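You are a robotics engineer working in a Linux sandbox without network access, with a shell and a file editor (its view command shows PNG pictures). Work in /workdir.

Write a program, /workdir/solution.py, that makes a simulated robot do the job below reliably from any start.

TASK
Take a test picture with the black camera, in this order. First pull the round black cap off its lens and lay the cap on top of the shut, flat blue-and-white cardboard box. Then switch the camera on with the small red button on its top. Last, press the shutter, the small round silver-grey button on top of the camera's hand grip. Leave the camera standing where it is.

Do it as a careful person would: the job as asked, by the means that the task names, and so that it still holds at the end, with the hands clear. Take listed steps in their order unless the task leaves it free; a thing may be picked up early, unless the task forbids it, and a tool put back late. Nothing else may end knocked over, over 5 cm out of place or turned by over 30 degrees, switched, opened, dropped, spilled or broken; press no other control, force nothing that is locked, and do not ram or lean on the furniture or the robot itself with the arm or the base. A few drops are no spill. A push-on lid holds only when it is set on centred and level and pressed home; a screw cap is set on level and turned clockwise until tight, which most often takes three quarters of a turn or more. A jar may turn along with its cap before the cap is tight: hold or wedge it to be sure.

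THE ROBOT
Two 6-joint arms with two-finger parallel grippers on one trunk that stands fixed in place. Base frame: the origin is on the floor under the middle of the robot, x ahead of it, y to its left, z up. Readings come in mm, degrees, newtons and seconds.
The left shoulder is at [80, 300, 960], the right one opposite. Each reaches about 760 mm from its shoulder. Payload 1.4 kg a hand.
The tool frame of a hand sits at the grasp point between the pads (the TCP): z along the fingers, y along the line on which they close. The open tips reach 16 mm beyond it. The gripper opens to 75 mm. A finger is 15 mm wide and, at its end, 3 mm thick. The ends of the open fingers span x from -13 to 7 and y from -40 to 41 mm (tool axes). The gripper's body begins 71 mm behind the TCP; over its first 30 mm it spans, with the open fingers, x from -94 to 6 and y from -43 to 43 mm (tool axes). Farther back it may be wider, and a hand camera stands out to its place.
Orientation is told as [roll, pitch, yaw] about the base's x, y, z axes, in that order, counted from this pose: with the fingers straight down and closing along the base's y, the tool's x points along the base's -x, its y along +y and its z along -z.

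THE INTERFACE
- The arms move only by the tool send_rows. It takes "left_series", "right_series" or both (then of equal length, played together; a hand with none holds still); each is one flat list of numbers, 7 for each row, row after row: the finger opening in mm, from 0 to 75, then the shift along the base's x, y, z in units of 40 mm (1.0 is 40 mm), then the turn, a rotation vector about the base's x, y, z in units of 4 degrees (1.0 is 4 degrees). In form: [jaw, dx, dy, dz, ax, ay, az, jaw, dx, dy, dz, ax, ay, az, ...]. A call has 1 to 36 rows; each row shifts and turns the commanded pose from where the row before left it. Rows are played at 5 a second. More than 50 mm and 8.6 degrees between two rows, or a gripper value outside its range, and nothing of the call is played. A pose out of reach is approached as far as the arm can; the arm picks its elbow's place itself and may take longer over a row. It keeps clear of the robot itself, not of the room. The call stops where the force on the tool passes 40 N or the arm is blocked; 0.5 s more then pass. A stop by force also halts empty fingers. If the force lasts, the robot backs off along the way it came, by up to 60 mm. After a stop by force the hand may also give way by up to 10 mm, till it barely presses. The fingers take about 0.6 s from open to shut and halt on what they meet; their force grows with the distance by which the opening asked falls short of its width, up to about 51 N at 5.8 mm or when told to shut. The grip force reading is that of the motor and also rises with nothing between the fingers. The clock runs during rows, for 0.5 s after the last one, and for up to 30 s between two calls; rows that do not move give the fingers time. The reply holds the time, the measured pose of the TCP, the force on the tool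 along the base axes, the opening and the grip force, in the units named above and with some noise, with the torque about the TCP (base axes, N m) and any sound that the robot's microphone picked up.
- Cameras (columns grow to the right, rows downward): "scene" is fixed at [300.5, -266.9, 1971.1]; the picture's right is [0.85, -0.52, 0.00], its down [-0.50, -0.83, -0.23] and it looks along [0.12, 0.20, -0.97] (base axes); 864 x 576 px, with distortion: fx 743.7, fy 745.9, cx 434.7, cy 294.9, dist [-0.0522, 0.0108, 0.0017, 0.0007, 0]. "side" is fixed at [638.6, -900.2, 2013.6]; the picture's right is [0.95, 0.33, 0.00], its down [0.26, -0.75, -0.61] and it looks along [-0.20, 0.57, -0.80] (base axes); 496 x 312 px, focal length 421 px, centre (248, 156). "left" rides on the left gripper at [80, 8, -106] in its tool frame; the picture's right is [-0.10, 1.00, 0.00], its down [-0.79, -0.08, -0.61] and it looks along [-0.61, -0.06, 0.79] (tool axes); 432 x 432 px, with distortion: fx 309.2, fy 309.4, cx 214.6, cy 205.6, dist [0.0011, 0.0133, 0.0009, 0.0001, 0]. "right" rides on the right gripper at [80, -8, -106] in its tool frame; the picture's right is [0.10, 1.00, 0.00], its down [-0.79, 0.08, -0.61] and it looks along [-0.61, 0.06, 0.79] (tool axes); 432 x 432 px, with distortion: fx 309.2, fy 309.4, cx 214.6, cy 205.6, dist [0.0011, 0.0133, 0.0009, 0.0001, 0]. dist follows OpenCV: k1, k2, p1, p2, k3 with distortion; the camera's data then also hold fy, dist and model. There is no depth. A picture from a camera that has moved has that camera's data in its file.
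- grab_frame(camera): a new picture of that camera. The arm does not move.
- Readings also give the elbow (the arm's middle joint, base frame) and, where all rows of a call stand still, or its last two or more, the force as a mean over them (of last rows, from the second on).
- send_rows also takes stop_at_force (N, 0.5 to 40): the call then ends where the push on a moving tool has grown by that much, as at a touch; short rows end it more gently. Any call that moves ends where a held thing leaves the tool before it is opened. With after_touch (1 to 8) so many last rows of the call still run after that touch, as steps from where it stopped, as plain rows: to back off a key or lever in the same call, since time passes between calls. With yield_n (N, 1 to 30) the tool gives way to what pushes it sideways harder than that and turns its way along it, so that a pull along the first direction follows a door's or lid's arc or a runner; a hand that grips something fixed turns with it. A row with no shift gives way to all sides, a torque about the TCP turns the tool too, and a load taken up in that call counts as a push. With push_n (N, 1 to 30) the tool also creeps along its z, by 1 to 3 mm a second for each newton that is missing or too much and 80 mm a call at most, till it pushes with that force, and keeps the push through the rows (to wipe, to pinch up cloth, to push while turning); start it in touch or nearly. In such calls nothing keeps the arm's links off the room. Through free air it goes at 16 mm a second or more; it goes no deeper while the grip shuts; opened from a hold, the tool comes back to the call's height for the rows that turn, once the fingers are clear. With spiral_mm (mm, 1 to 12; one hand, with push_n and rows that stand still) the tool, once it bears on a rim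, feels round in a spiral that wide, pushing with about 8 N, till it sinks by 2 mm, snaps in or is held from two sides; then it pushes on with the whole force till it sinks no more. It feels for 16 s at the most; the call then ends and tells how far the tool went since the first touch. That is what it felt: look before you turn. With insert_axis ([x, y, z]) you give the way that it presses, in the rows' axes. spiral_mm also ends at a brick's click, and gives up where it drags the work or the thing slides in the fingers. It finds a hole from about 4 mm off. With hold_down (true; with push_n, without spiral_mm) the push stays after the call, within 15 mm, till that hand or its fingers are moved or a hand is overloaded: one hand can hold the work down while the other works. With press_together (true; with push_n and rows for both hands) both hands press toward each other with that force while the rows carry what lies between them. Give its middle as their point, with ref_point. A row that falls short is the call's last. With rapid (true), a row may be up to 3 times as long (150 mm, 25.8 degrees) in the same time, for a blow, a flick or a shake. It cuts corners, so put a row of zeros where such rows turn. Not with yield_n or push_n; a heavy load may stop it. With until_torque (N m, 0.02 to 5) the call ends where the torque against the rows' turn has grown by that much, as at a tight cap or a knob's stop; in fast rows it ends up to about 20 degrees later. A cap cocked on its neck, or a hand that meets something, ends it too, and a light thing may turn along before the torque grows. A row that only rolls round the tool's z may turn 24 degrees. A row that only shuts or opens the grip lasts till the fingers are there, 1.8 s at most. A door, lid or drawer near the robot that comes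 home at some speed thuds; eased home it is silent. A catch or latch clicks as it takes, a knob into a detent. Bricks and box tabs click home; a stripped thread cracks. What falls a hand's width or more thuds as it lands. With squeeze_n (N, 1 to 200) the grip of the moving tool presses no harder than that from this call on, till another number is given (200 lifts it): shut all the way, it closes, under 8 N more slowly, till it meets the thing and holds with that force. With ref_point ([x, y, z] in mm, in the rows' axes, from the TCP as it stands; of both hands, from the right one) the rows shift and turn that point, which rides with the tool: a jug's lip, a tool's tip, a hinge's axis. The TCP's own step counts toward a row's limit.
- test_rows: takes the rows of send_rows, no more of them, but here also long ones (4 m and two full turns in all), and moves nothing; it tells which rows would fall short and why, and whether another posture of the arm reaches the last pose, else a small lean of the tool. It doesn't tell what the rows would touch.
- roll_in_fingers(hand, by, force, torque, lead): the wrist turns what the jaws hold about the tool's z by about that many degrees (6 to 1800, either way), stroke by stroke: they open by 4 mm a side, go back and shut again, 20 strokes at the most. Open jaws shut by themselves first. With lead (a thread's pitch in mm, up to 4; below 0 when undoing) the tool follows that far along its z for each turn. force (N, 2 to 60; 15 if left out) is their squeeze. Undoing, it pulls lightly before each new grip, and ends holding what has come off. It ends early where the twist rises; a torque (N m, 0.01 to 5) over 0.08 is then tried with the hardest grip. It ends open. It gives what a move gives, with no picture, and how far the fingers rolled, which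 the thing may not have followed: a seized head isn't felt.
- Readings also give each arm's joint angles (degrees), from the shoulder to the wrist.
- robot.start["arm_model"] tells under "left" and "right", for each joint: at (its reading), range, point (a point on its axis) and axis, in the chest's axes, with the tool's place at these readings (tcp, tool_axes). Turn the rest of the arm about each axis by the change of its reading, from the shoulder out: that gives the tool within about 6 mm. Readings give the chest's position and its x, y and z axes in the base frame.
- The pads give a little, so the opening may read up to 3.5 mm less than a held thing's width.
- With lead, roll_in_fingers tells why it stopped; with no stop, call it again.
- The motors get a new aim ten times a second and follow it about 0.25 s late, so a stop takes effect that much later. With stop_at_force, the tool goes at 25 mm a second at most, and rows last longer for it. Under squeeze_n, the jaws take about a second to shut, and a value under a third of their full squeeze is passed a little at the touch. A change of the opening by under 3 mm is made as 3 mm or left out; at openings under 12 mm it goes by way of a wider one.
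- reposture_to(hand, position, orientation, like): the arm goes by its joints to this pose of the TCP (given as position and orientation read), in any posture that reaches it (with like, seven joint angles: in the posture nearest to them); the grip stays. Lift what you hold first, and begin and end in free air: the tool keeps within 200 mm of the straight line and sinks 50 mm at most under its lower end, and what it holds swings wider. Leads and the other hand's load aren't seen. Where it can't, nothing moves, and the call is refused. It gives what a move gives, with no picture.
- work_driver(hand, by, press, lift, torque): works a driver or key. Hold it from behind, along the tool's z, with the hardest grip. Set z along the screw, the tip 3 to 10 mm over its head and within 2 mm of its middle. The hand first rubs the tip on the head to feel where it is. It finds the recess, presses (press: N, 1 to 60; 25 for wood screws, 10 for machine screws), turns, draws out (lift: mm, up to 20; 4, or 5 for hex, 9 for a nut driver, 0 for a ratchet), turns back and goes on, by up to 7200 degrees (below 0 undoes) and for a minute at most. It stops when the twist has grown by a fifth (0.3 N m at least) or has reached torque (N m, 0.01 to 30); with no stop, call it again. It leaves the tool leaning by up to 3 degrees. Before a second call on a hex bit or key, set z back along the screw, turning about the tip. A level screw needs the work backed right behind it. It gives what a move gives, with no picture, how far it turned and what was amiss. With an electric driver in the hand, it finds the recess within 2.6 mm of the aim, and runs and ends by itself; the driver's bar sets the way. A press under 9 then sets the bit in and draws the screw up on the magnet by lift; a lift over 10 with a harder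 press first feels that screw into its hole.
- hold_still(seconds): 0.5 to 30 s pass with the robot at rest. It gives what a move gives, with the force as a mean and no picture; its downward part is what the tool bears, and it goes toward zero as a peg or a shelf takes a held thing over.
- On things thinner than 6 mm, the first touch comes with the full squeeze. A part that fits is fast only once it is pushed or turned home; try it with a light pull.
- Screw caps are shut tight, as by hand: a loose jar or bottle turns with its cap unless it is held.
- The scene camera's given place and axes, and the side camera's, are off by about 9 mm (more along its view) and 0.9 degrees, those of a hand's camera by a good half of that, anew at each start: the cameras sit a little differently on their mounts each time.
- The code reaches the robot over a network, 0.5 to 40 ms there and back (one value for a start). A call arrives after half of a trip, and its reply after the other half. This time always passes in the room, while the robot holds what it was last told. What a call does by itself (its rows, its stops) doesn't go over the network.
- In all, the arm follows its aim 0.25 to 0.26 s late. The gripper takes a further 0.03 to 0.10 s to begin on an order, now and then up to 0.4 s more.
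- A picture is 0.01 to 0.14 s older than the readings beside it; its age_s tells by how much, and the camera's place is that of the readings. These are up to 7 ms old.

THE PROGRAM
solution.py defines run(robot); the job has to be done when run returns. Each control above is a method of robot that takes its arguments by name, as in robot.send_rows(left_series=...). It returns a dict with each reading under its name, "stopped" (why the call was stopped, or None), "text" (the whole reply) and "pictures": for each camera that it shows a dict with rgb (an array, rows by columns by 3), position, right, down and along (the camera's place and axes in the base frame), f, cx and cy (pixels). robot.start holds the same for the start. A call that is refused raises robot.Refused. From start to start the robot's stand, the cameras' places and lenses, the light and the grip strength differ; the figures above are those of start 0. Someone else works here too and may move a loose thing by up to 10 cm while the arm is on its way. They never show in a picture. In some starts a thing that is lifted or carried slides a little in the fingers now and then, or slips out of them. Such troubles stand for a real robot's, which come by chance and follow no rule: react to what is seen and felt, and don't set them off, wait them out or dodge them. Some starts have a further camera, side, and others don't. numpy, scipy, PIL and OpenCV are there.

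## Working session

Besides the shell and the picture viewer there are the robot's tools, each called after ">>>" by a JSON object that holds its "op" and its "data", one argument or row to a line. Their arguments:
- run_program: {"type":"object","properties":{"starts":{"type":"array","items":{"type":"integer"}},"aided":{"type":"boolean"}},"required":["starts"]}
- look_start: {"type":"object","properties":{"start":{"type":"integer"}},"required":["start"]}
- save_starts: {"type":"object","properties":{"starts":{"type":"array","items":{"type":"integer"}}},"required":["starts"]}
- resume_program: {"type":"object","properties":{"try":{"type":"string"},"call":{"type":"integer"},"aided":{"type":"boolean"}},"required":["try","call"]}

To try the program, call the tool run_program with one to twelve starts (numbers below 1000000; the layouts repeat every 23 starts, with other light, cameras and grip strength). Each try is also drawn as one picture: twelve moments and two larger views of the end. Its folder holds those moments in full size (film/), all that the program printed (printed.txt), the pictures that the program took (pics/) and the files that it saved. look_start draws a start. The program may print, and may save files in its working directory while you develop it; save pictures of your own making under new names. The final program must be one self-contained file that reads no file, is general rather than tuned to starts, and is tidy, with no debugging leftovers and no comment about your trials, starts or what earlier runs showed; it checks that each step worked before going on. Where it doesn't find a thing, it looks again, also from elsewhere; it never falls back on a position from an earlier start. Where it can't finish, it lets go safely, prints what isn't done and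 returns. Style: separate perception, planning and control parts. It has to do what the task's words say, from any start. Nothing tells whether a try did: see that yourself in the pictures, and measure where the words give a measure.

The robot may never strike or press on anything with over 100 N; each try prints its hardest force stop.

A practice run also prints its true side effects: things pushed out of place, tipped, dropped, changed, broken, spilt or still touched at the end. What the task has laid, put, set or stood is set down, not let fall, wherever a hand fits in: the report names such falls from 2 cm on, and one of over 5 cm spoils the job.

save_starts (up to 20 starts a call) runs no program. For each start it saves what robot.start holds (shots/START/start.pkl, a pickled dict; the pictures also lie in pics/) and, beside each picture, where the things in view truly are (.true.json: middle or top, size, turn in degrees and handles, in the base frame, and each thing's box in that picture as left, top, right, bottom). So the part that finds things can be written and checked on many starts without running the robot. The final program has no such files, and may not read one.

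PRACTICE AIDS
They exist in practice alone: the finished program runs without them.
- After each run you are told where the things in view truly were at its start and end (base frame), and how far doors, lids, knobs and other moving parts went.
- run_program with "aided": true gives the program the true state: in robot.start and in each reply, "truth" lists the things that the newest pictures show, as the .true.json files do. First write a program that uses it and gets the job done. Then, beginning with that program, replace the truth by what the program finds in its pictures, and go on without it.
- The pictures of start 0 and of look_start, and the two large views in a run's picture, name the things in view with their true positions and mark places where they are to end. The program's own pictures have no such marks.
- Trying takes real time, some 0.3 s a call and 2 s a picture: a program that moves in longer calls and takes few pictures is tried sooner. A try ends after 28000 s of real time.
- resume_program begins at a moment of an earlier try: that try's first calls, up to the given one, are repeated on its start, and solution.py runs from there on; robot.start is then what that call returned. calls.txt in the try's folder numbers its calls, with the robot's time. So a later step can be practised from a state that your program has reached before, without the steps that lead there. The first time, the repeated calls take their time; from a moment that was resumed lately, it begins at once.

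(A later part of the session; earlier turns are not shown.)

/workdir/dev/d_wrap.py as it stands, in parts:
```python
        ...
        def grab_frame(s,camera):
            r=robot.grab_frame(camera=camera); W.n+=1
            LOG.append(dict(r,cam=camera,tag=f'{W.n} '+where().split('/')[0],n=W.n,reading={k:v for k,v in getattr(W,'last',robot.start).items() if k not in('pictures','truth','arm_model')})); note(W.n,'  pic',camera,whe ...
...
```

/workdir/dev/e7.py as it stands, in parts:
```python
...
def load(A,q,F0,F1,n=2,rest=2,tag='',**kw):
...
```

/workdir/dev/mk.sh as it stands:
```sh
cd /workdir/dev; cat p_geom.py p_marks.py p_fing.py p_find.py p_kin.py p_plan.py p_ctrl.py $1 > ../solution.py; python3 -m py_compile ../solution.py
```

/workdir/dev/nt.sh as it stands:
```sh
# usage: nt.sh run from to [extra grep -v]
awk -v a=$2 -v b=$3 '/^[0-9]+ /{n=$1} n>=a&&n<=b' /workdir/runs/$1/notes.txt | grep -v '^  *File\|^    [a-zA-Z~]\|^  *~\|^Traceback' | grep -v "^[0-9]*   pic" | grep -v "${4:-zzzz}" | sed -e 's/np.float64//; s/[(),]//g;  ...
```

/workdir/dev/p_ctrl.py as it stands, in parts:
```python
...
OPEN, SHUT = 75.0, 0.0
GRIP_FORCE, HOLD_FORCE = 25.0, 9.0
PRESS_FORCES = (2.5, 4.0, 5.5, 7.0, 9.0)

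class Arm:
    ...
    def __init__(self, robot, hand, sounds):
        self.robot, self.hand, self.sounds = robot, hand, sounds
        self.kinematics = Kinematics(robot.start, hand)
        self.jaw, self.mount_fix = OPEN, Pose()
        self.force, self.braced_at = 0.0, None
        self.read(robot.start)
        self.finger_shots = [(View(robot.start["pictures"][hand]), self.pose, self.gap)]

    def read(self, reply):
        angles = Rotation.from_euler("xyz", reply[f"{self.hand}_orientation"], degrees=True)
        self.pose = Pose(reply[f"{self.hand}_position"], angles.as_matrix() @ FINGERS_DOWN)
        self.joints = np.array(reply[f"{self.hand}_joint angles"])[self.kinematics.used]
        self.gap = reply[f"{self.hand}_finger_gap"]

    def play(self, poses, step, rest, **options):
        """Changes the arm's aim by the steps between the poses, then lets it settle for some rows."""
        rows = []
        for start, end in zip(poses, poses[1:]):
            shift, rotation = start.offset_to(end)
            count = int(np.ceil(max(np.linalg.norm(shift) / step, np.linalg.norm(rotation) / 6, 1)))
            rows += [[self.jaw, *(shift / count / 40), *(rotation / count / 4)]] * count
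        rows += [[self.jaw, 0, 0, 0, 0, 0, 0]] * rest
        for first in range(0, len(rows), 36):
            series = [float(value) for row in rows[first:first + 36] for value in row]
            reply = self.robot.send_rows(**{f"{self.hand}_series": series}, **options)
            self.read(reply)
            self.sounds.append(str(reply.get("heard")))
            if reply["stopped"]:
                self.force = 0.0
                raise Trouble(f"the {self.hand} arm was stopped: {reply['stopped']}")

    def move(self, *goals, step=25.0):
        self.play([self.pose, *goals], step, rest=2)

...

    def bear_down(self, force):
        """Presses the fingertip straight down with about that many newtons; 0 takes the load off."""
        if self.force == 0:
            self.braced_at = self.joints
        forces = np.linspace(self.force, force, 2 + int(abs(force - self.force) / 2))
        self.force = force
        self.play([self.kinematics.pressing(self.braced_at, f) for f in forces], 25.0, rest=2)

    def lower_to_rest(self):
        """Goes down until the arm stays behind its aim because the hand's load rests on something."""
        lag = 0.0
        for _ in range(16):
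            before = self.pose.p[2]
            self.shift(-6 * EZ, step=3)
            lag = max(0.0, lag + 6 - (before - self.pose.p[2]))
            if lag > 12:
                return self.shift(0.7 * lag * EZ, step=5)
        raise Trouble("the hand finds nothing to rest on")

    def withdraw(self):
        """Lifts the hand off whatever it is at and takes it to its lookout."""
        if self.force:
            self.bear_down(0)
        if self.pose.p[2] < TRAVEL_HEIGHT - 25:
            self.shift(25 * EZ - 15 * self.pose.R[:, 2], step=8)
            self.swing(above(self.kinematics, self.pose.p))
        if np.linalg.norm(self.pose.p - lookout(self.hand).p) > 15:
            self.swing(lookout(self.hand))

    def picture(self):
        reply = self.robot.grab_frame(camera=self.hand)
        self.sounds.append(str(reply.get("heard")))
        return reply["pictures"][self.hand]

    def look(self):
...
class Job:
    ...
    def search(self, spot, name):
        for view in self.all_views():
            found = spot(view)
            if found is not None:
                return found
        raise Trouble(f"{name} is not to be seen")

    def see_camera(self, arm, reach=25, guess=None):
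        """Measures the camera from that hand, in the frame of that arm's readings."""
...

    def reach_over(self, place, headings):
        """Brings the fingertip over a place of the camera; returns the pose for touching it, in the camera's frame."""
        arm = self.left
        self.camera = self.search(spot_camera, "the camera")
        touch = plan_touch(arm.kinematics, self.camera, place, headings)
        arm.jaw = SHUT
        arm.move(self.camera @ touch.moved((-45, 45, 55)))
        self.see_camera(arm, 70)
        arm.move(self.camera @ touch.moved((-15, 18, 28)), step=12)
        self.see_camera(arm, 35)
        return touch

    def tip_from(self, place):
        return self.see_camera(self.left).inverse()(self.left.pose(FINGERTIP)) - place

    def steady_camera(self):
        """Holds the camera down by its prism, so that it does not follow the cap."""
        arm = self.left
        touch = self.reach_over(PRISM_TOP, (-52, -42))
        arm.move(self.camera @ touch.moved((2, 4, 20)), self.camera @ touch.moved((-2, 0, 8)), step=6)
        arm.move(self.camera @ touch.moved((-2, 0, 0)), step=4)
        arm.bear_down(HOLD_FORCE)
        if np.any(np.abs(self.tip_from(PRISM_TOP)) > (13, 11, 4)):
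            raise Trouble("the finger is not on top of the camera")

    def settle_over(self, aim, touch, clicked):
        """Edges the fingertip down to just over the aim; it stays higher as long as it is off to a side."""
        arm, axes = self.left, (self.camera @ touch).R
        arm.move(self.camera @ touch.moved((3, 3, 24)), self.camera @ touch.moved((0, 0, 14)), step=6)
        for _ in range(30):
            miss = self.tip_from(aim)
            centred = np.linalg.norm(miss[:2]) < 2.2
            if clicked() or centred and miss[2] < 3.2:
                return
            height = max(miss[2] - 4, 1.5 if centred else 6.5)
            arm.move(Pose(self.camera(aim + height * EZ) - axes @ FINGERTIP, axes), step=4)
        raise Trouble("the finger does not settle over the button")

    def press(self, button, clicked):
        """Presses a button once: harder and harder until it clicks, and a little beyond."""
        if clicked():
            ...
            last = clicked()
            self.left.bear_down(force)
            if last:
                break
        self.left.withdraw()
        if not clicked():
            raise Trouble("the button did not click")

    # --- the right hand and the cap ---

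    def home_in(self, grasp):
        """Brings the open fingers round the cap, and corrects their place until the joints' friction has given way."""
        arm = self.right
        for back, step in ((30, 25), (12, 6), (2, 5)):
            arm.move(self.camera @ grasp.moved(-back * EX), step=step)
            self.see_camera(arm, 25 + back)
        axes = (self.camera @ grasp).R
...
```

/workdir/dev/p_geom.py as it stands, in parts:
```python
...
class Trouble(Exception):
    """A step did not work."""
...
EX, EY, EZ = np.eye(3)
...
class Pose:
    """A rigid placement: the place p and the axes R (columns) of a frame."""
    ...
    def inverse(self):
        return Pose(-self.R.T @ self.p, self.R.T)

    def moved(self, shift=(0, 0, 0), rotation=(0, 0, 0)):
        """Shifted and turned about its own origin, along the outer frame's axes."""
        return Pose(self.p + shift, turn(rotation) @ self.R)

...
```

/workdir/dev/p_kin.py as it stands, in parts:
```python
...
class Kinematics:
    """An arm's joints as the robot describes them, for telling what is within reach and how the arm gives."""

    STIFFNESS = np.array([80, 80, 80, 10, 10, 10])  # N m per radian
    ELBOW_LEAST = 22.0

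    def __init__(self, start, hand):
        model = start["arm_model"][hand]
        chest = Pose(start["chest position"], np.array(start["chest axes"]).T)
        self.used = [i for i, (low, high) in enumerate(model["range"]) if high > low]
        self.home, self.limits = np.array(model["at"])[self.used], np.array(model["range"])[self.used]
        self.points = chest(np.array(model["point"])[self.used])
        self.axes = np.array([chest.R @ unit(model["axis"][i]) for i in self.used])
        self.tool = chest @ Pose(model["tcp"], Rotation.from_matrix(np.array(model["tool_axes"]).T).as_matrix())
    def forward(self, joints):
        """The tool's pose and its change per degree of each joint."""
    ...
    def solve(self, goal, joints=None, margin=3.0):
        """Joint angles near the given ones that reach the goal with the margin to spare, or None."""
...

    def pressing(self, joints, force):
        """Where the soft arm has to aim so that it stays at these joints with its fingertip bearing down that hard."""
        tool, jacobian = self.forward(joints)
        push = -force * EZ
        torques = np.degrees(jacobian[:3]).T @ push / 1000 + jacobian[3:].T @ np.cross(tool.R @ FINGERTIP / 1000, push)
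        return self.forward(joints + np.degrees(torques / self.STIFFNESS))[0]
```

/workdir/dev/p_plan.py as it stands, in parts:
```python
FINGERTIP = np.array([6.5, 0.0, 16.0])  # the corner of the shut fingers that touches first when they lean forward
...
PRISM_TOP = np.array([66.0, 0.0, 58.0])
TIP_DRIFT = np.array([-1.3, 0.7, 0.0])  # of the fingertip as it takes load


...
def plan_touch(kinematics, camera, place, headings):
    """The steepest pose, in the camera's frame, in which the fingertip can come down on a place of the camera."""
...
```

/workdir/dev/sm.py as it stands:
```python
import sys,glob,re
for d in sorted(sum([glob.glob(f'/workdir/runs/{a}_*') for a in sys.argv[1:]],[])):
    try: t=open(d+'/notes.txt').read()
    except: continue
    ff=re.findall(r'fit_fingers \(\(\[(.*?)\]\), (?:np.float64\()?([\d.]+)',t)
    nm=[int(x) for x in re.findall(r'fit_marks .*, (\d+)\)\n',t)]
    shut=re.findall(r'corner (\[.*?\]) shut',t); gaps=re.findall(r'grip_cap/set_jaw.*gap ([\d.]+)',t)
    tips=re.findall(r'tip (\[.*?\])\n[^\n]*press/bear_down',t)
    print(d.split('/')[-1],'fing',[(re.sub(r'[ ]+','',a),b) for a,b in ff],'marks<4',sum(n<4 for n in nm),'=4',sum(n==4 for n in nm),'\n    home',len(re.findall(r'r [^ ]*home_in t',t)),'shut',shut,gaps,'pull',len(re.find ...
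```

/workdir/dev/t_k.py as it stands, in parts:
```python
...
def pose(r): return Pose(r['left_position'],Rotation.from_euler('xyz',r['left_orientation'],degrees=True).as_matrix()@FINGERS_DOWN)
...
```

>>> {"op": "run_program", "data": {
  "starts": [40,41,42,47]
}}

```text
start 40: the program ran to its end; ended at 175 s after 117 calls; force stops 0; side effects: none; picture: runs/016_start40/film.png
truly, at the start (base frame, mm): lens focus ring middle [457.0, -12.0, 937.0], turned to 0.0 degrees (shut 0.0, open 90.0); camera box middle [544.0, -414.0, 918.0], turned -104.0 degrees; camera power button middle [497.0, 42.0, 973.0], slid to -0.0 (shut 0.0, open 2.0); shutter button middle [474.0, 42.0, 973.0], slid to -0.0 (shut 0.0, open 2.0); rinse button middle [377.0, -296.0, 754.0], slid to -0.0 (shut 0.0, open 2.0); start button middle [377.0, -339.0, 756.0], slid to -0.0 (shut 0.0, open 2.0); soak button middle [377.0, -259.0, 754.0], slid to -0.0 (shut 0.0, open 2.0); washer power button middle [377.0, -376.0, 768.0], slid to -0.0 (shut 0.0, open 2.0); hot button middle [377.0, -222.0, 754.0], slid to -0.0 (shut 0.0, open 2.0); program dial middle [369.0, -461.0, 771.0], turned to 0.0 degrees (shut 0.0, open 324.0); latte mug middle [471.0, -207.0, 964.0], turned 166.0 degrees; camera box lid middle [544.0, -414.0, 939.0], turned to -0.0 degrees (shut 0.0, open 150.0); tea mug middle [541.0, -152.0, 954.0], turned 167.0 degrees; soap drawer middle [442.0, -46.0, 791.0], slid to 0.0 (shut 0.0, open 190.0); lens cap middle [435.0, -12.0, 937.0], turned -90.0 degrees; mode dial middle [512.0, -54.0, 978.0], turned to 0.0 degrees (shut 0.0, open 200.0)
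truly, at the end (base frame, mm): lens focus ring middle [457.0, -12.0, 937.0], turned to 0.2 degrees (shut 0.0, open 90.0); camera box middle [544.0, -414.0, 918.0], turned -104.0 degrees; camera power button middle [498.0, 42.0, 973.0], slid to -0.0 (shut 0.0, open 2.0); shutter button middle [475.0, 42.0, 973.0], slid to -0.0 (shut 0.0, open 2.0); latte mug middle [471.0, -207.0, 964.0], turned 166.0 degrees; tea mug middle [541.0, -152.0, 954.0], turned 167.0 degrees; lens cap middle [519.0, -405.0, 944.0], turned 139.0 degrees; mode dial middle [512.0, -54.0, 978.0], turned to 0.0 degrees (shut 0.0, open 200.0); camera box lid middle [544.0, -414.0, 939.0], turned to -0.0 degrees (shut 0.0, open 150.0); camera battery middle [525.0, 39.0, 962.0], turned -90.0 degrees; soak button middle [377.0, -259.0, 754.0], slid to -0.0 (shut 0.0, open 2.0); rinse button middle [377.0, -296.0, 754.0], slid to -0.0 (shut 0.0, open 2.0); camera middle [501.0, -10.0, 948.0], turned -90.0 degrees; washer power button middle [377.0, -376.0, 768.0], slid to -0.0 (shut 0.0, open 2.0); soap drawer middle [442.0, -46.0, 791.0], slid to 0.0 (shut 0.0, open 190.0); program dial middle [369.0, -461.0, 771.0], turned to 0.0 degrees (shut 0.0, open 324.0)
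truly, parts that move: lens focus ring turns from 0 (shut) to 90 (open) degrees: 0 at the start, 0 to 0.2 on the way, 0.2 at the end; camera power button slides from 0 (shut) to 2 (open) mm: -0 at the start, -0 to 2 on the way, -0 at the end; shutter button slides from 0 (shut) to 2 (open) mm: -0 at the start, -0 to 2 on the way, -0 at the end; rinse button slides from 0 (shut) to 2 (open) mm: -0 at the start, -0 to -0 on the way, -0 at the end; start button slides from 0 (shut) to 2 (open) mm: -0 at the start, -0 to -0 on the way, -0 at the end; soak button slides from 0 (shut) to 2 (open) mm: -0 at the start, -0 to -0 on the way, -0 at the end; washer power button slides from 0 (shut) to 2 (open) mm: -0 at the start, -0 to -0 on the way, -0 at the end; hot button slides from 0 (shut) to 2 (open) mm: -0 at the start, -0 to -0 on the way, -0 at the end

start 41: the program ran to its end; ended at 199 s after 146 calls; force stops 0; side effects: none; picture: runs/016_start41/film.png
truly, at the start (base frame, mm): lens focus ring middle [457.0, -12.0, 937.0], turned to 0.0 degrees (shut 0.0, open 90.0); camera box middle [544.0, -414.0, 918.0], turned -104.0 degrees; camera power button middle [497.0, 42.0, 973.0], slid to -0.0 (shut 0.0, open 2.0); shutter button middle [474.0, 42.0, 973.0], slid to -0.0 (shut 0.0, open 2.0); rinse button middle [377.0, -296.0, 754.0], slid to -0.0 (shut 0.0, open 2.0); start button middle [377.0, -339.0, 756.0], slid to -0.0 (shut 0.0, open 2.0); soak button middle [377.0, -259.0, 754.0], slid to -0.0 (shut 0.0, open 2.0); washer power button middle [377.0, -376.0, 768.0], slid to -0.0 (shut 0.0, open 2.0); hot button middle [377.0, -222.0, 754.0], slid to -0.0 (shut 0.0, open 2.0); program dial middle [369.0, -461.0, 771.0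], turned to 0.0 degrees (shut 0.0, open 324.0); latte mug middle [471.0, -207.0, 964.0], turned 166.0 degrees; camera box lid middle [544.0, -414.0, 939.0], turned to -0.0 degrees (shut 0.0, open 150.0); tea mug middle [541.0, -152.0, 954.0], turned 167.0 degrees; soap drawer middle [442.0, -46.0, 791.0], slid to 0.0 (shut 0.0, open 190.0); lens cap middle [435.0, -12.0, 937.0], turned -90.0 degrees; mode dial middle [512.0, -54.0, 978.0], turned to 0.0 degrees (shut 0.0, open 200.0)
truly, at the end (base frame, mm): lens focus ring middle [457.0, -12.0, 937.0], turned to 0.0 degrees (shut 0.0, open 90.0); camera box middle [544.0, -414.0, 918.0], turned -104.0 degrees; camera power button middle [497.0, 42.0, 973.0], slid to -0.0 (shut 0.0, open 2.0); shutter button middle [474.0, 42.0, 973.0], slid to -0.0 (shut 0.0, open 2.0); latte mug middle [471.0, -207.0, 964.0], turned 166.0 degrees; tea mug middle [541.0, -152.0, 954.0], turned 167.0 degrees; mode dial middle [512.0, -54.0, 978.0], turned to 0.0 degrees (shut 0.0, open 200.0); lens cap middle [527.0, -408.0, 944.0], turned 133.0 degrees; camera box lid middle [544.0, -414.0, 939.0], turned to -0.0 degrees (shut 0.0, open 150.0); camera battery middle [524.0, 39.0, 962.0], turned -90.0 degrees; soak button middle [377.0, -259.0, 754.0], slid to -0.0 (shut 0.0, open 2.0); camera middle [501.0, -10.0, 948.0], turned -90.0 degrees; hot button middle [377.0, -222.0, 754.0], slid to -0.0 (shut 0.0, open 2.0); rinse button middle [377.0, -296.0, 754.0], slid to -0.0 (shut 0.0, open 2.0); washer power button middle [377.0, -376.0, 768.0], slid to -0.0 (shut 0.0, open 2.0); start button middle [377.0, -339.0, 756.0], slid to -0.0 (shut 0.0, open 2.0)
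truly, parts that move: lens focus ring turns from 0 (shut) to 90 (open) degrees: 0 at the start, 0 to 0 on the way, 0 at the end; camera power button slides from 0 (shut) to 2 (open) mm: -0 at the start, -0 to 2 on the way, -0 at the end; shutter button slides from 0 (shut) to 2 (open) mm: -0 at the start, -0 to 2 on the way, -0 at the end; rinse button slides from 0 (shut) to 2 (open) mm: -0 at the start, -0 to -0 on the way, -0 at the end; start button slides from 0 (shut) to 2 (open) mm: -0 at the start, -0 to -0 on the way, -0 at the end; soak button slides from 0 (shut) to 2 (open) mm: -0 at the start, -0 to -0 on the way, -0 at the end; washer power button slides from 0 (shut) to 2 (open) mm: -0 at the start, -0 to -0 on the way, -0 at the end; hot button slides from 0 (shut) to 2 (open) mm: -0 at the start, -0 to -0 on the way, -0 at the end
Trying again: the button did not click.

start 42: the program ran to its end; ended at 158 s after 102 calls; force stops 0; side effects: none; picture: runs/016_start42/film.png
truly, at the start (base frame, mm): lens focus ring middle [457.0, -12.0, 937.0], turned to 0.0 degrees (shut 0.0, open 90.0); camera box middle [544.0, -414.0, 918.0], turned -104.0 degrees; camera power button middle [497.0, 42.0, 973.0], slid to -0.0 (shut 0.0, open 2.0); shutter button middle [474.0, 42.0, 973.0], slid to -0.0 (shut 0.0, open 2.0); rinse button middle [377.0, -296.0, 754.0], slid to -0.0 (shut 0.0, open 2.0); start button middle [377.0, -339.0, 756.0], slid to -0.0 (shut 0.0, open 2.0); soak button middle [377.0, -259.0, 754.0], slid to -0.0 (shut 0.0, open 2.0); washer power button middle [377.0, -376.0, 768.0], slid to -0.0 (shut 0.0, open 2.0); hot button middle [377.0, -222.0, 754.0], slid to -0.0 (shut 0.0, open 2.0); program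 dial middle [369.0, -461.0, 771.0], turned to 0.0 degrees (shut 0.0, open 324.0); latte mug middle [471.0, -207.0, 964.0], turned 166.0 degrees; camera box lid middle [544.0, -414.0, 939.0], turned to -0.0 degrees (shut 0.0, open 150.0); tea mug middle [541.0, -152.0, 954.0], turned 167.0 degrees; soap drawer middle [442.0, -46.0, 791.0], slid to 0.0 (shut 0.0, open 190.0); lens cap middle [435.0, -12.0, 937.0], turned -90.0 degrees; mode dial middle [512.0, -54.0, 978.0], turned to 0.0 degrees (shut 0.0, open 200.0)
truly, at the end (base frame, mm): lens focus ring middle [457.0, -12.0, 937.0], turned to 0.0 degrees (shut 0.0, open 90.0); camera box middle [544.0, -414.0, 918.0], turned -104.0 degrees; camera power button middle [497.0, 42.0, 973.0], slid to -0.0 (shut 0.0, open 2.0); shutter button middle [474.0, 42.0, 973.0], slid to -0.0 (shut 0.0, open 2.0); latte mug middle [471.0, -207.0, 964.0], turned 166.0 degrees; tea mug middle [541.0, -152.0, 954.0], turned 167.0 degrees; mode dial middle [512.0, -54.0, 978.0], turned to 0.0 degrees (shut 0.0, open 200.0); lens cap middle [524.0, -411.0, 944.0], turned 137.0 degrees; camera box lid middle [544.0, -414.0, 939.0], turned to -0.0 degrees (shut 0.0, open 150.0); camera battery middle [525.0, 39.0, 962.0], turned -90.0 degrees; camera middle [501.0, -10.0, 948.0], turned -90.0 degrees; soap drawer middle [442.0, -46.0, 791.0], slid to 0.0 (shut 0.0, open 190.0); program dial middle [369.0, -461.0, 771.0], turned to 0.0 degrees (shut 0.0, open 324.0); left heat dial middle [712.0, -246.0, 1192.0], turned to 0.0 degrees (shut 0.0, open 300.0); fryer timer dial middle [706.0, -354.0, 1192.0], turned to 0.0 degrees (shut 0.0, open 300.0); left fryer drawer middle [728.0, -291.0, 992.0], slid to 0.0 (shut 0.0, open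 200.0)
truly, parts that move: lens focus ring turns from 0 (shut) to 90 (open) degrees: 0 at the start, 0 to 0.1 on the way, 0 at the end; camera power button slides from 0 (shut) to 2 (open) mm: -0 at the start, -0 to 2 on the way, -0 at the end; shutter button slides from 0 (shut) to 2 (open) mm: -0 at the start, -0 to 2 on the way, -0 at the end; rinse button slides from 0 (shut) to 2 (open) mm: -0 at the start, -0 to -0 on the way, -0 at the end; start button slides from 0 (shut) to 2 (open) mm: -0 at the start, -0 to -0 on the way, -0 at the end; soak button slides from 0 (shut) to 2 (open) mm: -0 at the start, -0 to -0 on the way, -0 at the end; washer power button slides from 0 (shut) to 2 (open) mm: -0 at the start, -0 to -0 on the way, -0 at the end; hot button slides from 0 (shut) to 2 (open) mm: -0 at the start, -0 to -0 on the way, -0 at the end

start 47: the program ran to its end; ended at 162 s after 106 calls; force stops 0; side effects: none; picture: runs/016_start47/film.png
truly, at the start (base frame, mm): lens focus ring middle [457.0, -62.0, 937.0], turned to 0.0 degrees (shut 0.0, open 90.0); camera box middle [544.0, -464.0, 918.0], turned -104.0 degrees; camera power button middle [497.0, -8.0, 973.0], slid to -0.0 (shut 0.0, open 2.0); shutter button middle [474.0, -8.0, 973.0], slid to -0.0 (shut 0.0, open 2.0); soak button middle [377.0, -309.0, 754.0], slid to -0.0 (shut 0.0, open 2.0); hot button middle [377.0, -272.0, 754.0], slid to -0.0 (shut 0.0, open 2.0); rinse button middle [377.0, -346.0, 754.0], slid to -0.0 (shut 0.0, open 2.0); start button middle [377.0, -389.0, 756.0], slid to -0.0 (shut 0.0, open 2.0); washer power button middle [377.0, -426.0, 768.0], slid to -0.0 (shut 0.0, open 2.0); latte mug middle [471.0, -257.0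, 964.0], turned 166.0 degrees; program dial middle [369.0, -511.0, 771.0], turned to 0.0 degrees (shut 0.0, open 324.0); soap drawer middle [442.0, -96.0, 791.0], slid to 0.0 (shut 0.0, open 190.0); tea mug middle [541.0, -202.0, 954.0], turned 167.0 degrees; lens cap middle [435.0, -62.0, 937.0], turned -90.0 degrees; camera box lid middle [544.0, -464.0, 939.0], turned to -0.0 degrees (shut 0.0, open 150.0); mode dial middle [512.0, -104.0, 978.0], turned to 0.0 degrees (shut 0.0, open 200.0)
truly, at the end (base frame, mm): lens focus ring middle [458.0, -63.0, 937.0], turned to 0.1 degrees (shut 0.0, open 90.0); camera box middle [545.0, -463.0, 918.0], turned -104.0 degrees; camera power button middle [498.0, -9.0, 973.0], slid to -0.0 (shut 0.0, open 2.0); shutter button middle [475.0, -9.0, 973.0], slid to -0.0 (shut 0.0, open 2.0); latte mug middle [471.0, -257.0, 964.0], turned 166.0 degrees; mode dial middle [513.0, -105.0, 978.0], turned to 0.0 degrees (shut 0.0, open 200.0); tea mug middle [541.0, -202.0, 954.0], turned 167.0 degrees; camera middle [502.0, -61.0, 948.0], turned -90.0 degrees; lens cap middle [520.0, -455.0, 944.0], turned 132.0 degrees; camera battery middle [525.0, -12.0, 962.0], turned -90.0 degrees; camera box lid middle [545.0, -463.0, 939.0], turned to -0.0 degrees (shut 0.0, open 150.0); hot button middle [377.0, -272.0, 754.0], slid to -0.0 (shut 0.0, open 2.0); soak button middle [377.0, -309.0, 754.0], slid to -0.0 (shut 0.0, open 2.0); rinse button middle [377.0, -346.0, 754.0], slid to -0.0 (shut 0.0, open 2.0); soap drawer middle [442.0, -96.0, 791.0], slid to 0.0 (shut 0.0, open 190.0); start button middle [377.0, -389.0, 756.0], slid to -0.0 (shut 0.0, open 2.0)
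truly, parts that move: lens focus ring turns from 0 (shut) to 90 (open) degrees: 0 at the start, 0 to 0.1 on the way, 0.1 at the end; camera power button slides from 0 (shut) to 2 (open) mm: -0 at the start, -0 to 1.7 on the way, -0 at the end; shutter button slides from 0 (shut) to 2 (open) mm: -0 at the start, -0 to 2 on the way, -0 at the end; soak button slides from 0 (shut) to 2 (open) mm: -0 at the start, -0 to -0 on the way, -0 at the end; hot button slides from 0 (shut) to 2 (open) mm: -0 at the start, -0 to -0 on the way, -0 at the end; rinse button slides from 0 (shut) to 2 (open) mm: -0 at the start, -0 to -0 on the way, -0 at the end; start button slides from 0 (shut) to 2 (open) mm: -0 at the start, -0 to -0 on the way, -0 at the end; washer power button slides from 0 (shut) to 2 (open) mm: -0 at the start, -0 to -0 on the way, -0 at the end
```

```bash
cd /workdir/dev && python3 sm.py 016; sh nt.sh 016_start41 75 146 'fit_marks\|withdraw/s' | cut -c1-130
```

```text
016_start40 fing [('-1.4,2.1,6.2', '0.89'), ('-1.3,1.,-1.7', '0.7'), ('-1.4,1.1,-1.9', '0.62')] marks<4 2 =4 0 
    home 4 shut ['[1.9 0.4 0.7]'] ['57.7'] pull 6 pop 1 low 6 settle 8 ['[-1.  -0.4  1.6]', '[-1.  -0.4  1.7]'] clicks ['bear_down', 'bear_down'] 
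016_start41 fing [('0.2,4.6,0.8', '0.9'), ('3.9,2.3,3.4', '0.52'), ('4.4,3.3,3.1', '0.5')] marks<4 2 =4 0 
    home 6 shut ['[ 1.3  0.  -1.5]'] ['57.7'] pull 6 pop 1 low 6 settle 22 ['[-1.7 -0.5  1.7]', '[ 0.5 -0.7  2.6]', '[ 3.4 -1.5  0.2]'] clicks ['bear_down', 'settle_over', 'bear_down'] 
016_start42 fing [('-0.4,0.4,3.2', '0.91'), ('-2.6,-1.2,-0.1', '0.67'), ('-2.3,-1.1,-0.4', '0.62')] marks<4 2 =4 0 
    home 4 shut ['[ 1.3 -0.2  0.6]'] ['57.9'] pull 6 pop 1 low 8 settle 8 ['[-0.4 -1.3  0.2]', '[-0.1 -0.7  1.8]'] clicks ['bear_down', 'bear_down'] 
016_start47 fing [('0.4,0.,5.4', '0.91'), ('1.6,2.6,5.1', '0.66'), ('1.9,3.2,4.2', '0.65')] marks<4 2 =4 0 
    home 4 shut ['[ 2.4  0.1 -0.7]'] ['57.7'] pull 6 pop 1 low 7 settle 11 ['[-1.  -2.5 -0.5]', '[-0.9  1.9  3. ]'] clicks ['settle_over', 'bear_down', 'bear_down'] 
 tip [-0.2 -1.7 11.6]
76 l press/settle_over [493.4 49.5 990.7] F [3.5 -1.5 1.9] gap 0.0 q [30. 28. 72. 44. 90. 3.] 
 tip [-1.8 -0.9 5.9]
78 l press/settle_over [496.8 48.8 984.4] F [5.7 -2.4 2.1] gap 0.0 q [30. 28. 74. 42. 90. 3.] 
 tip [1.2 -2.3 -0.]
80 l press/settle_over [494.4 51.3 986.2] F [2.8 -2.2 -0.4] gap 0.0 q [29. 27. 74. 43. 90. 3.] 
 tip [-1.7 -0.5 1.7]
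82 l press/bear_down [486.5 56.3 982.6] F [-4. 2. -2.6] gap 0.0 q [29. 28. 73. 45. 90. 2.] 
83 l press/bear_down [485.4 57. 981.3] F [-3.2 1.2 -1.3] gap 0.0 q [29. 28. 73. 46. 90. 2.] 
84 l press/bear_down [485.2 56.9 981.] F [-1.1 0. 2.5] gap 0.0 q [29. 28. 73. 46. 90. 2.] 
85 l press/bear_down [485.3 57.5 980.8] F [-3. 1.6 2.2] gap 0.0 q [29. 28. 73. 46. 90. 2.] 
86 l press/bear_down [485. 57.8 980.3] F [0.3 0.3 6.9] gap 0.0 q [29. 28. 74. 45. 90. 2.] 
87 l press/withdraw/bear_down [488.9 54.2 985.4] F [-1.5 0.8 -1.9] gap 0.0 q [30. 27. 73. 44. 90. 2.] 
91 r stand_back/set_jaw [329.3 -248.1 1093.4] F [0.5 -0.9 0.5] gap 74.7 q [16. -26. 108. 54. 102. 11.] 
 spot_camera [439.6 -7.6 937.] [0. 0. 0.]
93 l press/reach_over [451.5 97. 1045.8] F [-3.9 2.1 -1.8] gap 0.0 q [28. 13. 80. 49. 91. 1.] 
95 l press/reach_over [474.2 67.4 1009.4] F [-4.5 2.4 -2.2] gap 0.0 q [29. 22. 75. 47. 89. 1.] 
97 l press/settle_over [494.6 46.7 1000.] F [1.5 -0.1 0.9] gap 0.0 q [30. 28. 70. 45. 89. 2.] 
 tip [0.2 -3. 15.6]
99 l press/settle_over [494.1 47.7 996.] F [2.2 -0.5 2.2] gap 0.0 q [30. 28. 71. 44. 89. 2.] 
 tip [-0.6 -2.7 11.5]
101 l press/settle_over [494.8 49.3 993.5] F [1. -0.2 1.1] gap 0.0 q [30. 28. 72. 44. 90. 2.] 
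 tip [-0.8 -1.7 9.2]
103 l press/settle_over [494. 50.6 986.8] F [2.2 -1.9 2.2] gap 0.0 q [30. 28. 73. 43. 90. 2.] 
 tip [-2.1 -1. 2.4]
105 l press/settle_over [494.7 51.2 988.2] F [-4.5 0.9 -2.] gap 0.0 q [29. 28. 73. 43. 90. 2.] 
 tip [-2. -0.6 4.1]
107 l press/settle_over [498.5 53. 989.5] F [0.6 -0.9 1.4] gap 0.0 q [29. 28. 73. 43. 89. 2.] 
 tip [2.5 1.6 5.5]
109 l press/settle_over [496.5 52.4 988.8] F [-2.7 1.1 -1.9] gap 0.0 q [29. 28. 73. 43. 89. 2.] 
 tip [1. 2.2 4.8]
111 l press/settle_over [496. 51.2 990.6] F [-4.1 3.1 -1.7] gap 0.0 q [29. 28. 72. 44. 89. 2.] 
 tip [1.1 1.8 6.2]
113 l press/settle_over [495.4 50.2 990.] F [-1.8 0.8 1.] gap 0.0 q [29. 28. 72. 44. 89. 2.] 
 tip [0.6 0.9 5.8]
115 l press/settle_over [495.2 48.8 986.5] F [0.7 -0.2 1.7] gap 0.0 q [30. 28. 73. 42. 89. 2.] 
 tip [0.5 -0.7 2.6]
117 l press/bear_down [494.3 49.7 982.2] F [0.8 0.2 4.1] gap 0.0 q [30. 28. 74. 43. 89. 2.] click
118 l press/bear_down [494.2 49.9 981.9] F [0.8 -0.4 4.2] gap 0.0 q [30. 28. 74. 43. 89. 2.] 
119 l press/withdraw/bear_down [496.3 48.5 983.5] F [-2.9 0.4 0.2] gap 0.0 q [30. 28. 74. 42. 90. 2.] 
 spot_camera [439.6 -7.6 937.] [0. 0. 0.]
124 l press/reach_over [425.4 99.1 1043.2] F [-2.8 2.2 -2.3] gap 0.0 q [29. 8. 86. 49. 92. 2.] 
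126 l press/reach_over [453.2 66.8 1011.8] F [-3.9 2.4 -2.2] gap 0.0 q [30. 18. 82. 44. 90. 2.] 
128 l press/settle_over [473.2 46.8 1000.6] F [1.2 0.7 2.] gap 0.0 q [31. 23. 77. 43. 90. 4.] 
 tip [1.7 -3.1 16.9]
130 l press/settle_over [470.6 47.9 995.4] F [-1.5 2.2 -0.6] gap 0.0 q [31. 23. 78. 43. 91. 4.] 
 tip [-1.3 -2.1 11.6]
132 l press/settle_over [471.9 48.5 995.3] F [0.4 -0.3 1.3] gap 0.0 q [31. 23. 78. 42. 91. 4.] 
 tip [-0.5 -2.8 11.4]
134 l press/settle_over [471.3 50.3 988.2] F [0.8 -1.1 1.1] gap 0.0 q [31. 23. 80. 41. 90. 4.] 
 tip [-1.5 -1.9 4.1]
136 l press/settle_over [472.7 52.2 988.3] F [-0.4 -1.6 1.5] gap 0.0 q [31. 23. 80. 41. 90. 3.] 
 tip [0. 0. 4.3]
138 l press/settle_over [473.8 51.8 988.] F [1.1 -1.3 2.1] gap 0.0 q [31. 23. 80. 41. 90. 3.] 
 tip [1.1 -0.6 4.2]
140 l press/settle_over [475.6 50.5 984.] F [3.6 -2.8 3.3] gap 0.0 q [31. 23. 81. 39. 90. 3.] click
 tip [3.4 -1.5 0.2]
142 l press/bear_down [474.9 51.5 981.8] F [4.3 -1.7 3.8] gap 0.0 q [31. 23. 82. 39. 90. 3.] click
143 l press/withdraw/bear_down [475.9 50.9 982.8] F [1.2 -2. -0.3] gap 0.0 q [31. 23. 81. 38. 90. 3.] 
```

```bash
cd /workdir/dev && python3 - <<'E'
import pickle
L=pickle.load(open('../runs/015_start0/log.pkl','rb'))
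r=L[-1]
print([t for t in r['truth'] if 'button' in t['name'] and ('camera' in t['name'] or 'shutter' in t['name']) or t['name']=='camera'])
print(r.keys()); print(r['text'][:300])
E
grep -n "click" ../runs/016_start47/notes.txt | cut -c1-150; sh nt.sh 016_start47 68 84 'fit_marks\|withdraw/s' | cut -c1-130; grep -i click ../runs/016_start47/calls.txt | head -3 | cut -c1-300
```

```text
[{'name': 'camera power button', 'centre': [447.0, 92.0, 973.0], 'handles': [[447.0, 92.0, 976.0]], 'moves': 'slides', 'axis': [0.0, 0.0, -1.0], 'now': -0.0, 'shut_open': [0.0, 2.0]}, {'name': 'shutter button', 'centre': [424.0, 92.0, 973.0], 'handles': [[424.0, 92.0, 976.0]], 'moves': 'slides', 'axis': [0.0, 0.0, -1.0], 'now': -0.0, 'shut_open': [0.0, 2.0]}, {'name': 'camera', 'centre': [451.0, 40.0, 948.0], 'size': [151.0, 82.0, 96.0], 'yaw': -90.0, 'tilt': 0, 'foot_top_z': [900.0, 996.0]}]
dict_keys(['stopped', 'text', 'taken', 'truth', 'pictures', 'cam', 'tag', 'n', 'reading'])
taken
110:71 l press/settle_over t 113.0 at [495.1  -6.1 990.1] F [ 3.4 -1.8  1.3] gap 0.0 q [36. 35. 61. 47. 95.  5.]  click
114:73 l press/bear_down t 114.7 at [494.4  -5.6 988.4] F [ 4.3 -3.3  3.2] gap 0.0 q [36. 35. 61. 47. 95.  5.]  click
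163:101 l press/bear_down t 149.0 at [471.4   0.6 988.6] F [ 1.9 -1.   2.1] gap 0.0 q [37. 29. 70. 44. 95.  6.]  click
69 l press/settle_over [498.4 -3.8 1002.9] F [1.5 -0.2 1.7] gap 0.0 q [36. 36. 58. 49. 94. 5.] 
 tip [2.7 0.2 12.4]
71 l press/settle_over [495.1 -6.1 990.1] F [3.4 -1.8 1.3] gap 0.0 q [36. 35. 61. 47. 95. 5.] click
 tip [-1. -2.5 -0.5]
73 l press/bear_down [494.4 -5.6 988.4] F [4.3 -3.3 3.2] gap 0.0 q [36. 35. 61. 47. 95. 5.] click
74 l press/withdraw/bear_down [495.1 -6.1 991.2] F [-1.4 2. -1.1] gap 0.0 q [36. 35. 61. 46. 95. 5.] 
 spot_camera [420.1 -54.1 937.] [0. 0. 0.]
79 l press/reach_over [410.2 51.3 1046.3] F [-3.7 3. -2.9] gap 0.0 q [37. 11. 82. 49. 96. 8.] 
81 l press/reach_over [452.2 17.1 1013.9] F [-3.9 3.1 -1.4] gap 0.0 q [37. 24. 73. 47. 96. 6.] 
83 l press/settle_over [476.9 -4.3 1008.7] F [1.6 -0.6 1.9] gap 0.0 q [37. 30. 65. 46. 95. 6.] 
 tip [3.8 -0.7 19.2]
```

```bash
cd /workdir/dev && cat t_id.py | head -40; python3 t_id.py 2>&1 | head -40 | cut -c1-170; sed -n 70,73p ../runs/016_start47/calls.txt | cut -c1-400
```

```text
import sys,pickle,time
exec(open('p_geom.py').read()); exec(open('p_marks.py').read())
from kin import Kin
np.set_printoptions(precision=2,suppress=True,linewidth=200)
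org={1:[435,-62,937.],2:[435,-12,937.],3:[385,38,937.],5:[435,-12,937.]}
def jac(K,q):
    p,R=K.fk(q); J=np.zeros((6,6))
    for j in range(6):
        d=np.zeros(6); d[j]=.01; a,B=K.fk(q+d); J[:,j]=np.r_[(a-p)/1000,np.radians(turn_vector(B@R.T))]/np.radians(.01)
    return J
OUT={}
for s,o in org.items():
    L=pickle.load(open(f'../runs/005_start{s}/log.pkl','rb')); st=L[0]['start']
    for h in('right','left'):
        K=Kin(st,h); D=[r for r in L if r['tag']=='id' and r['cam']==h]
        P=np.array([r['state'][h][0] for r in D]); Rs=[r['state'][h][1] for r in D]
        c0=np.mean([p-r['cmd'][0] for p,r in zip(P,D)],0); R0=Rotation.from_matrix([r['cmd'][1].T@R for R,r in zip(Rs,D)]).mean().as_matrix()
        q=np.array([K.ik(p,R,r['state'][h][2])[0] for p,R,r in zip(P,Rs,D)])
        c=np.array([K.ik(c0+r['cmd'][0],r['cmd'][1]@R0,r['state'][h][2])[0] for r in D])
        tau=np.array([jac(K,qq).T@r['F'] for qq,r in zip(q,D)])
        e=c-q
        print(s,h,'fk err',np.abs(q-[r['state'][h][2] for r in D]).max(0))
        print('   kp',np.array([-np.polyfit(np.radians(e[:,j]),tau[:,j],1)[0] for j in range(6)]),'corr',np.array([np.corrcoef(e[:,j],tau[:,j])[0,1] for j in range(6)]))
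        dq=np.diff(q,axis=0); 
        print('   band',np.array([(np.mean(e[1:,j][dq[:,j]>.3])-np.mean(e[1:,j][dq[:,j]<-.3]))/2 for j in range(6)]),'sd',np.array([np.std(e[1:,j][dq[:,j]>.3]) for j in range(6)]),'tau0',tau.mean(0))
        F=[fit_marks(View(r['pictures'][h]),Pose(o),CAP_MARKS+BODY_MARKS,70) for r in D]
        ok=np.array([len(f[1])>=4 for f in F]); ref=np.zeros(3) if h=='right' else POWER_BUTTON
        X=np.array([np.r_[f[0](ref)-ref-o,turn_vector(f[0].R)] for f in F])
        print('   obj',ok.sum(),X[ok].mean(0),'sd',X[ok].std(0))
        OUT[s,h]=dict(q=q,c=c,tau=tau,X=X,ok=ok)
pickle.dump(OUT,open('id.pkl','wb'))
1 right fk err [0.09 0.12 0.13 0.2  0.17 0.16]
   kp [ 41.52  43.53  83.59 -11.08  -7.89   4.05] corr [-0.43 -0.64 -0.85  0.29  0.2  -0.33]
   band [0.25 0.36 0.42 0.37 0.35 0.36] sd [0.22 0.15 0.27 0.27 0.32 0.29] tau0 [ 0.02  0.08 -0.01 -0.   -0.05  0.01]
   obj 24 [11.04  2.27 -7.34 -0.28  1.11  1.22] sd [1.98 0.84 0.46 1.33 1.26 0.4 ]
1 left fk err [0.08 0.29 0.58 0.34 0.09 0.08]
   kp [ 15.2  -25.38  43.29 -66.4   -0.25   7.06] corr [-0.15  0.36 -0.35  0.4   0.01 -0.43]
   band [0.19 0.71 0.16 0.08 0.27 0.25] sd [0.12 0.32 0.67 0.35 0.07 0.11] tau0 [-0.11  0.17  0.14  0.08  0.02 -0.  ]
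   obj 24 [-1.71 15.61 -4.91  0.48  0.08 -0.96] sd [0.71 0.77 0.51 0.07 0.07 0.12]
2 right fk err [0.08 0.13 0.1  0.16 0.14 0.14]
   kp [46.67 34.12 87.55 -8.99 -2.18  4.72] corr [-0.33 -0.62 -0.84  0.27  0.04 -0.28]
   band [0.19 0.55 0.43 0.47 0.27 0.27] sd [0.06 0.07 0.15 0.38 0.21 0.28] tau0 [-0.01  0.08  0.06  0.03 -0.03 -0.01]
   obj 24 [10.16 -9.78 -8.22 -4.24 -0.39 -0.39] sd [1.1  0.82 0.53 0.11 0.18 0.23]
2 left fk err [0.08 0.14 0.23 0.13 0.13 0.08]
   kp [  49.22  -40.39  103.12 -101.54   -5.69    6.78] corr [-0.51  0.56 -0.78  0.69  0.33 -0.52]
   band [0.19 0.8  0.39 0.32 0.26 0.26] sd [0.08 0.29 0.56 0.24 0.22 0.14] tau0 [-0.01  0.03 -0.12 -0.14  0.01  0.01]
   obj 24 [  2.11 -11.43   8.17  -1.64  -4.15  -0.74] sd [0.67 0.86 0.51 0.09 0.09 0.11]
3 right fk err [0.07 0.09 0.13 0.34 0.13 0.18]
   kp [  3.35  19.16  80.75 -18.58  -6.07   3.92] corr [-0.01 -0.47 -0.77  0.43  0.11 -0.15]
   band [0.13 0.62 0.45 0.31 0.31 0.15] sd [0.07 0.04 0.28 0.43 0.12 0.27] tau0 [ 0.05  0.13  0.03 -0.01 -0.08  0.01]
   obj 24 [ 6.2   1.8   5.7   2.57 -1.69 -1.02] sd [0.81 0.81 0.32 0.08 0.1  0.18]
3 left fk err [0.08 0.16 0.17 0.12 0.11 0.09]
   kp [ 67.65 -35.61 131.88 -85.77 -14.37  10.17] corr [-0.59  0.5  -0.78  0.49  0.65 -0.68]
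   band [0.16 0.52 0.38 0.19 0.33 0.18] sd [0.07 0.13 0.21 0.21 0.12 0.13] tau0 [ 0.06  0.13  0.12  0.03 -0.02  0.01]
   obj 24 [ 4.78 -1.87 -0.94  1.32 -2.5  -0.15] sd [0.53 0.82 0.48 0.1  0.06 0.12]
5 right fk err [0.12 0.11 0.14 0.24 0.13 0.11]
   kp [  5.33  37.78  81.45 -15.46  -2.35   3.  ] corr [-0.04 -0.61 -0.84  0.44  0.06 -0.21]
   band [0.19 0.49 0.5  0.26 0.41 0.3 ] sd [0.14 0.08 0.23 0.66 0.26 0.32] tau0 [ 0.04  0.06 -0.04 -0.02 -0.06  0.  ]
   obj 24 [ 15.23  -6.21 -11.16  -5.11   0.17  -0.05] sd [0.89 0.75 0.78 0.13 0.18 0.2 ]
5 left fk err [0.11 0.2  0.36 0.25 0.12 0.12]
   kp [ 44.29 -40.24  95.25 -71.23  -6.5    5.83] corr [-0.43  0.63 -0.73  0.48  0.35 -0.54]
   band [0.17 0.83 0.51 0.41 0.33 0.37] sd [0.09 0.18 0.49 0.24 0.16 0.08] tau0 [ 0.03  0.12 -0.06 -0.11 -0.01  0.01]
   obj 24 [ 2.01  0.6  -0.42 -0.12 -1.25 -0.86] sd [0.55 0.79 0.21 0.09 0.05 0.11]
70 111.3 s grab_frame
71 113.0 s send_rows
72 113.0 s grab_frame
73 114.7 s send_rows
```

```bash
cd /workdir/dev && python3 - <<'E'
s=open('p_kin.py').read()
s=s.replace("    ELBOW_LEAST = 22.0\n","    FINE_JOINTS = [1, 3, 4]  # the shoulder's lift and the wrist's two bends\n    ELBOW_LEAST = 22.0\n")
old=s[s.index("    def pressing(self"):]
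new='''    def tip_jacobian(self, joints):
        """The fingertip's shift per degree of each joint."""
        tool, jacobian = self.forward(joints)
        return jacobian[:3] + np.radians(np.cross(jacobian[3:].T, tool.R @ FINGERTIP)).T

    def nudged(self, joints, shift):
        """Joint angles that shift the fingertip a little with few joints, so that little friction comes into play."""
        change = np.zeros(len(joints))
        change[self.FINE_JOINTS] = np.linalg.solve(self.tip_jacobian(joints)[:, self.FINE_JOINTS], shift)
        return joints + change

    def pressing(self, joints, force):
        """Where the soft arm has to aim so that it stays at these joints with its fingertip bearing down that hard."""
        torques = np.degrees(self.tip_jacobian(joints)).T @ (-force * EZ) / 1000
        return self.forward(joints + np.degrees(torques / self.STIFFNESS))[0]
'''
s=s.replace(old,new); open('p_kin.py','w').write(s)

s=open('p_ctrl.py').read()
old=s[s.index("    def bear_down(self"):s.index("    def lower_to_rest(self")]
new='''    def nudge(self, by):
        """Shifts the fingertip by a few millimetres."""
        ends = self.joints, self.kinematics.nudged(self.joints, by)
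        self.play([self.kinematics.forward(joints)[0] for joints in ends], 4.0, rest=2)

    def bear_down(self, way, force):
        """In one stroke, takes the fingertip that way onto a thing and presses straight down with about that force."""
        start = self.kinematics.forward(self.joints)[0]
        contact = self.kinematics.nudged(self.joints, way)
        stroke = [self.kinematics.pressing(contact, f) for f in np.linspace(0, force, 4)]
        self.load = stroke[-1], stroke[0]
        self.play([start, *stroke], 6.0, rest=2)

    def lift_off(self):
        """Takes the load off the fingertip and lifts it, in one stroke."""
        (loaded, free), self.load = self.load, None
        self.play([loaded, free.moved(20 * EZ)], 20.0, rest=1)

'''
s=s.replace(old,new)
s=s.replace("""        self.jaw, self.mount_fix = OPEN, Pose()
        self.force, self.braced_at = 0.0, None
""","""        self.jaw, self.load, self.mount_fix = OPEN, None, Pose()
""")
s=s.replace("                self.force = 0.0\n","                self.load = None\n")
s=s.replace("""        if self.force:
            self.bear_down(0)
""","""        if self.load:
            self.lift_off()
""")
s=s.replace('''        reply = self.robot.grab_frame(camera=self.hand)
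        self.sounds.append(str(reply.get("heard")))
        return reply["pictures"][self.hand]
''','''        return self.robot.grab_frame(camera=self.hand)["pictures"][self.hand]
''')
s=s.replace('''GRIP_FORCE, HOLD_FORCE = 25.0, 9.0
PRESS_FORCES = (2.5, 4.0, 5.5, 7.0, 9.0)''','''GRIP_FORCE, HOLD_FORCE, PRESS_FORCE = 25.0, 9.0, 6.0''')
old=s[s.index("    def reach_over(self"):s.index("    # --- the right hand and the cap")]
new='''    def reach_over(self, place, headings):
        """Finds the camera and brings the shut fingers over a place on its top."""
        arm = self.left
        self.camera = self.search(spot_camera, "the camera")
        touch = plan_touch(arm.kinematics, self.camera, place, headings)
        arm.jaw = SHUT
        for offset, step, reach in (((-45, 45, 60), 25, 70), ((-12, 14, 38), 12, 35), ((0, 0, 30), 6, 25)):
            arm.move(self.camera @ touch.moved(offset), step=step)
            self.see_camera(arm, reach)

    def tip_from(self, place):
        return self.see_camera(self.left).inverse()(self.left.pose(FINGERTIP)) - place

    def glide_down(self, place, tolerance, done=lambda: False):
        """Edges the fingertip down to just over the place; returns the rest of the way."""
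        for _ in range(30):
            miss = self.tip_from(place)
            centred, low = np.linalg.norm(miss[:2]) < tolerance, miss[2] < HOVER + 2
            if done() or centred and low:
                return self.camera.R @ -miss
            height = miss[2] + 15 if low and miss[2] < HOVER - 3 else max(miss[2] - 7, HOVER)
            self.left.nudge(self.camera.R @ (height * EZ - miss))
        raise Trouble("the finger does not settle over its place")

    def steady_camera(self):
        """Holds the camera down by its prism, so that it does not follow the cap."""
        self.reach_over(PRISM_TOP, (-52, -42))
        self.left.bear_down(self.glide_down(PRISM_TOP, 4.0), HOLD_FORCE)
        if np.any(np.abs(self.tip_from(PRISM_TOP)) > (13, 11, 4)):
            raise Trouble("the finger is not on top of the camera")

    def press(self, button, clicked):
        """Presses a button, but never again once it has clicked."""
        if not clicked():
            self.reach_over(button, (-28, -38, -18))
            way = self.glide_down(button, 2.0, clicked)
            if not clicked():
                self.left.bear_down(way, PRESS_FORCE)
                self.tip_from(button)
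        self.left.withdraw()
        if not clicked():
            raise Trouble("the button did not click")

'''
s=s.replace(old,new)
open('p_ctrl.py','w').write(s)
s=open('p_plan.py').read()
s=s.replace("TIP_DRIFT = np.array([-1.3, 0.7, 0.0])  # of the fingertip as it takes load\n","HOVER = 7.0  # of the fingertip over a place, before it comes down\n")
open('p_plan.py','w').write(s)
E
sed -i "s#l press/settle_over t#l press/glide_down/nudge t#; s#tips=re.findall.*#tips=re.findall(r'tip (\\\\[.*?\\\\])\\\\n[^\\\\n]*withdraw/lift_off',t)#" sm.py; grep tips= sm.py; sh mk.sh d_wrap.py
```

```text
    tips=re.findall(r'tip (\[.*?\])\n[^\n]*withdraw/lift_off',t)
```

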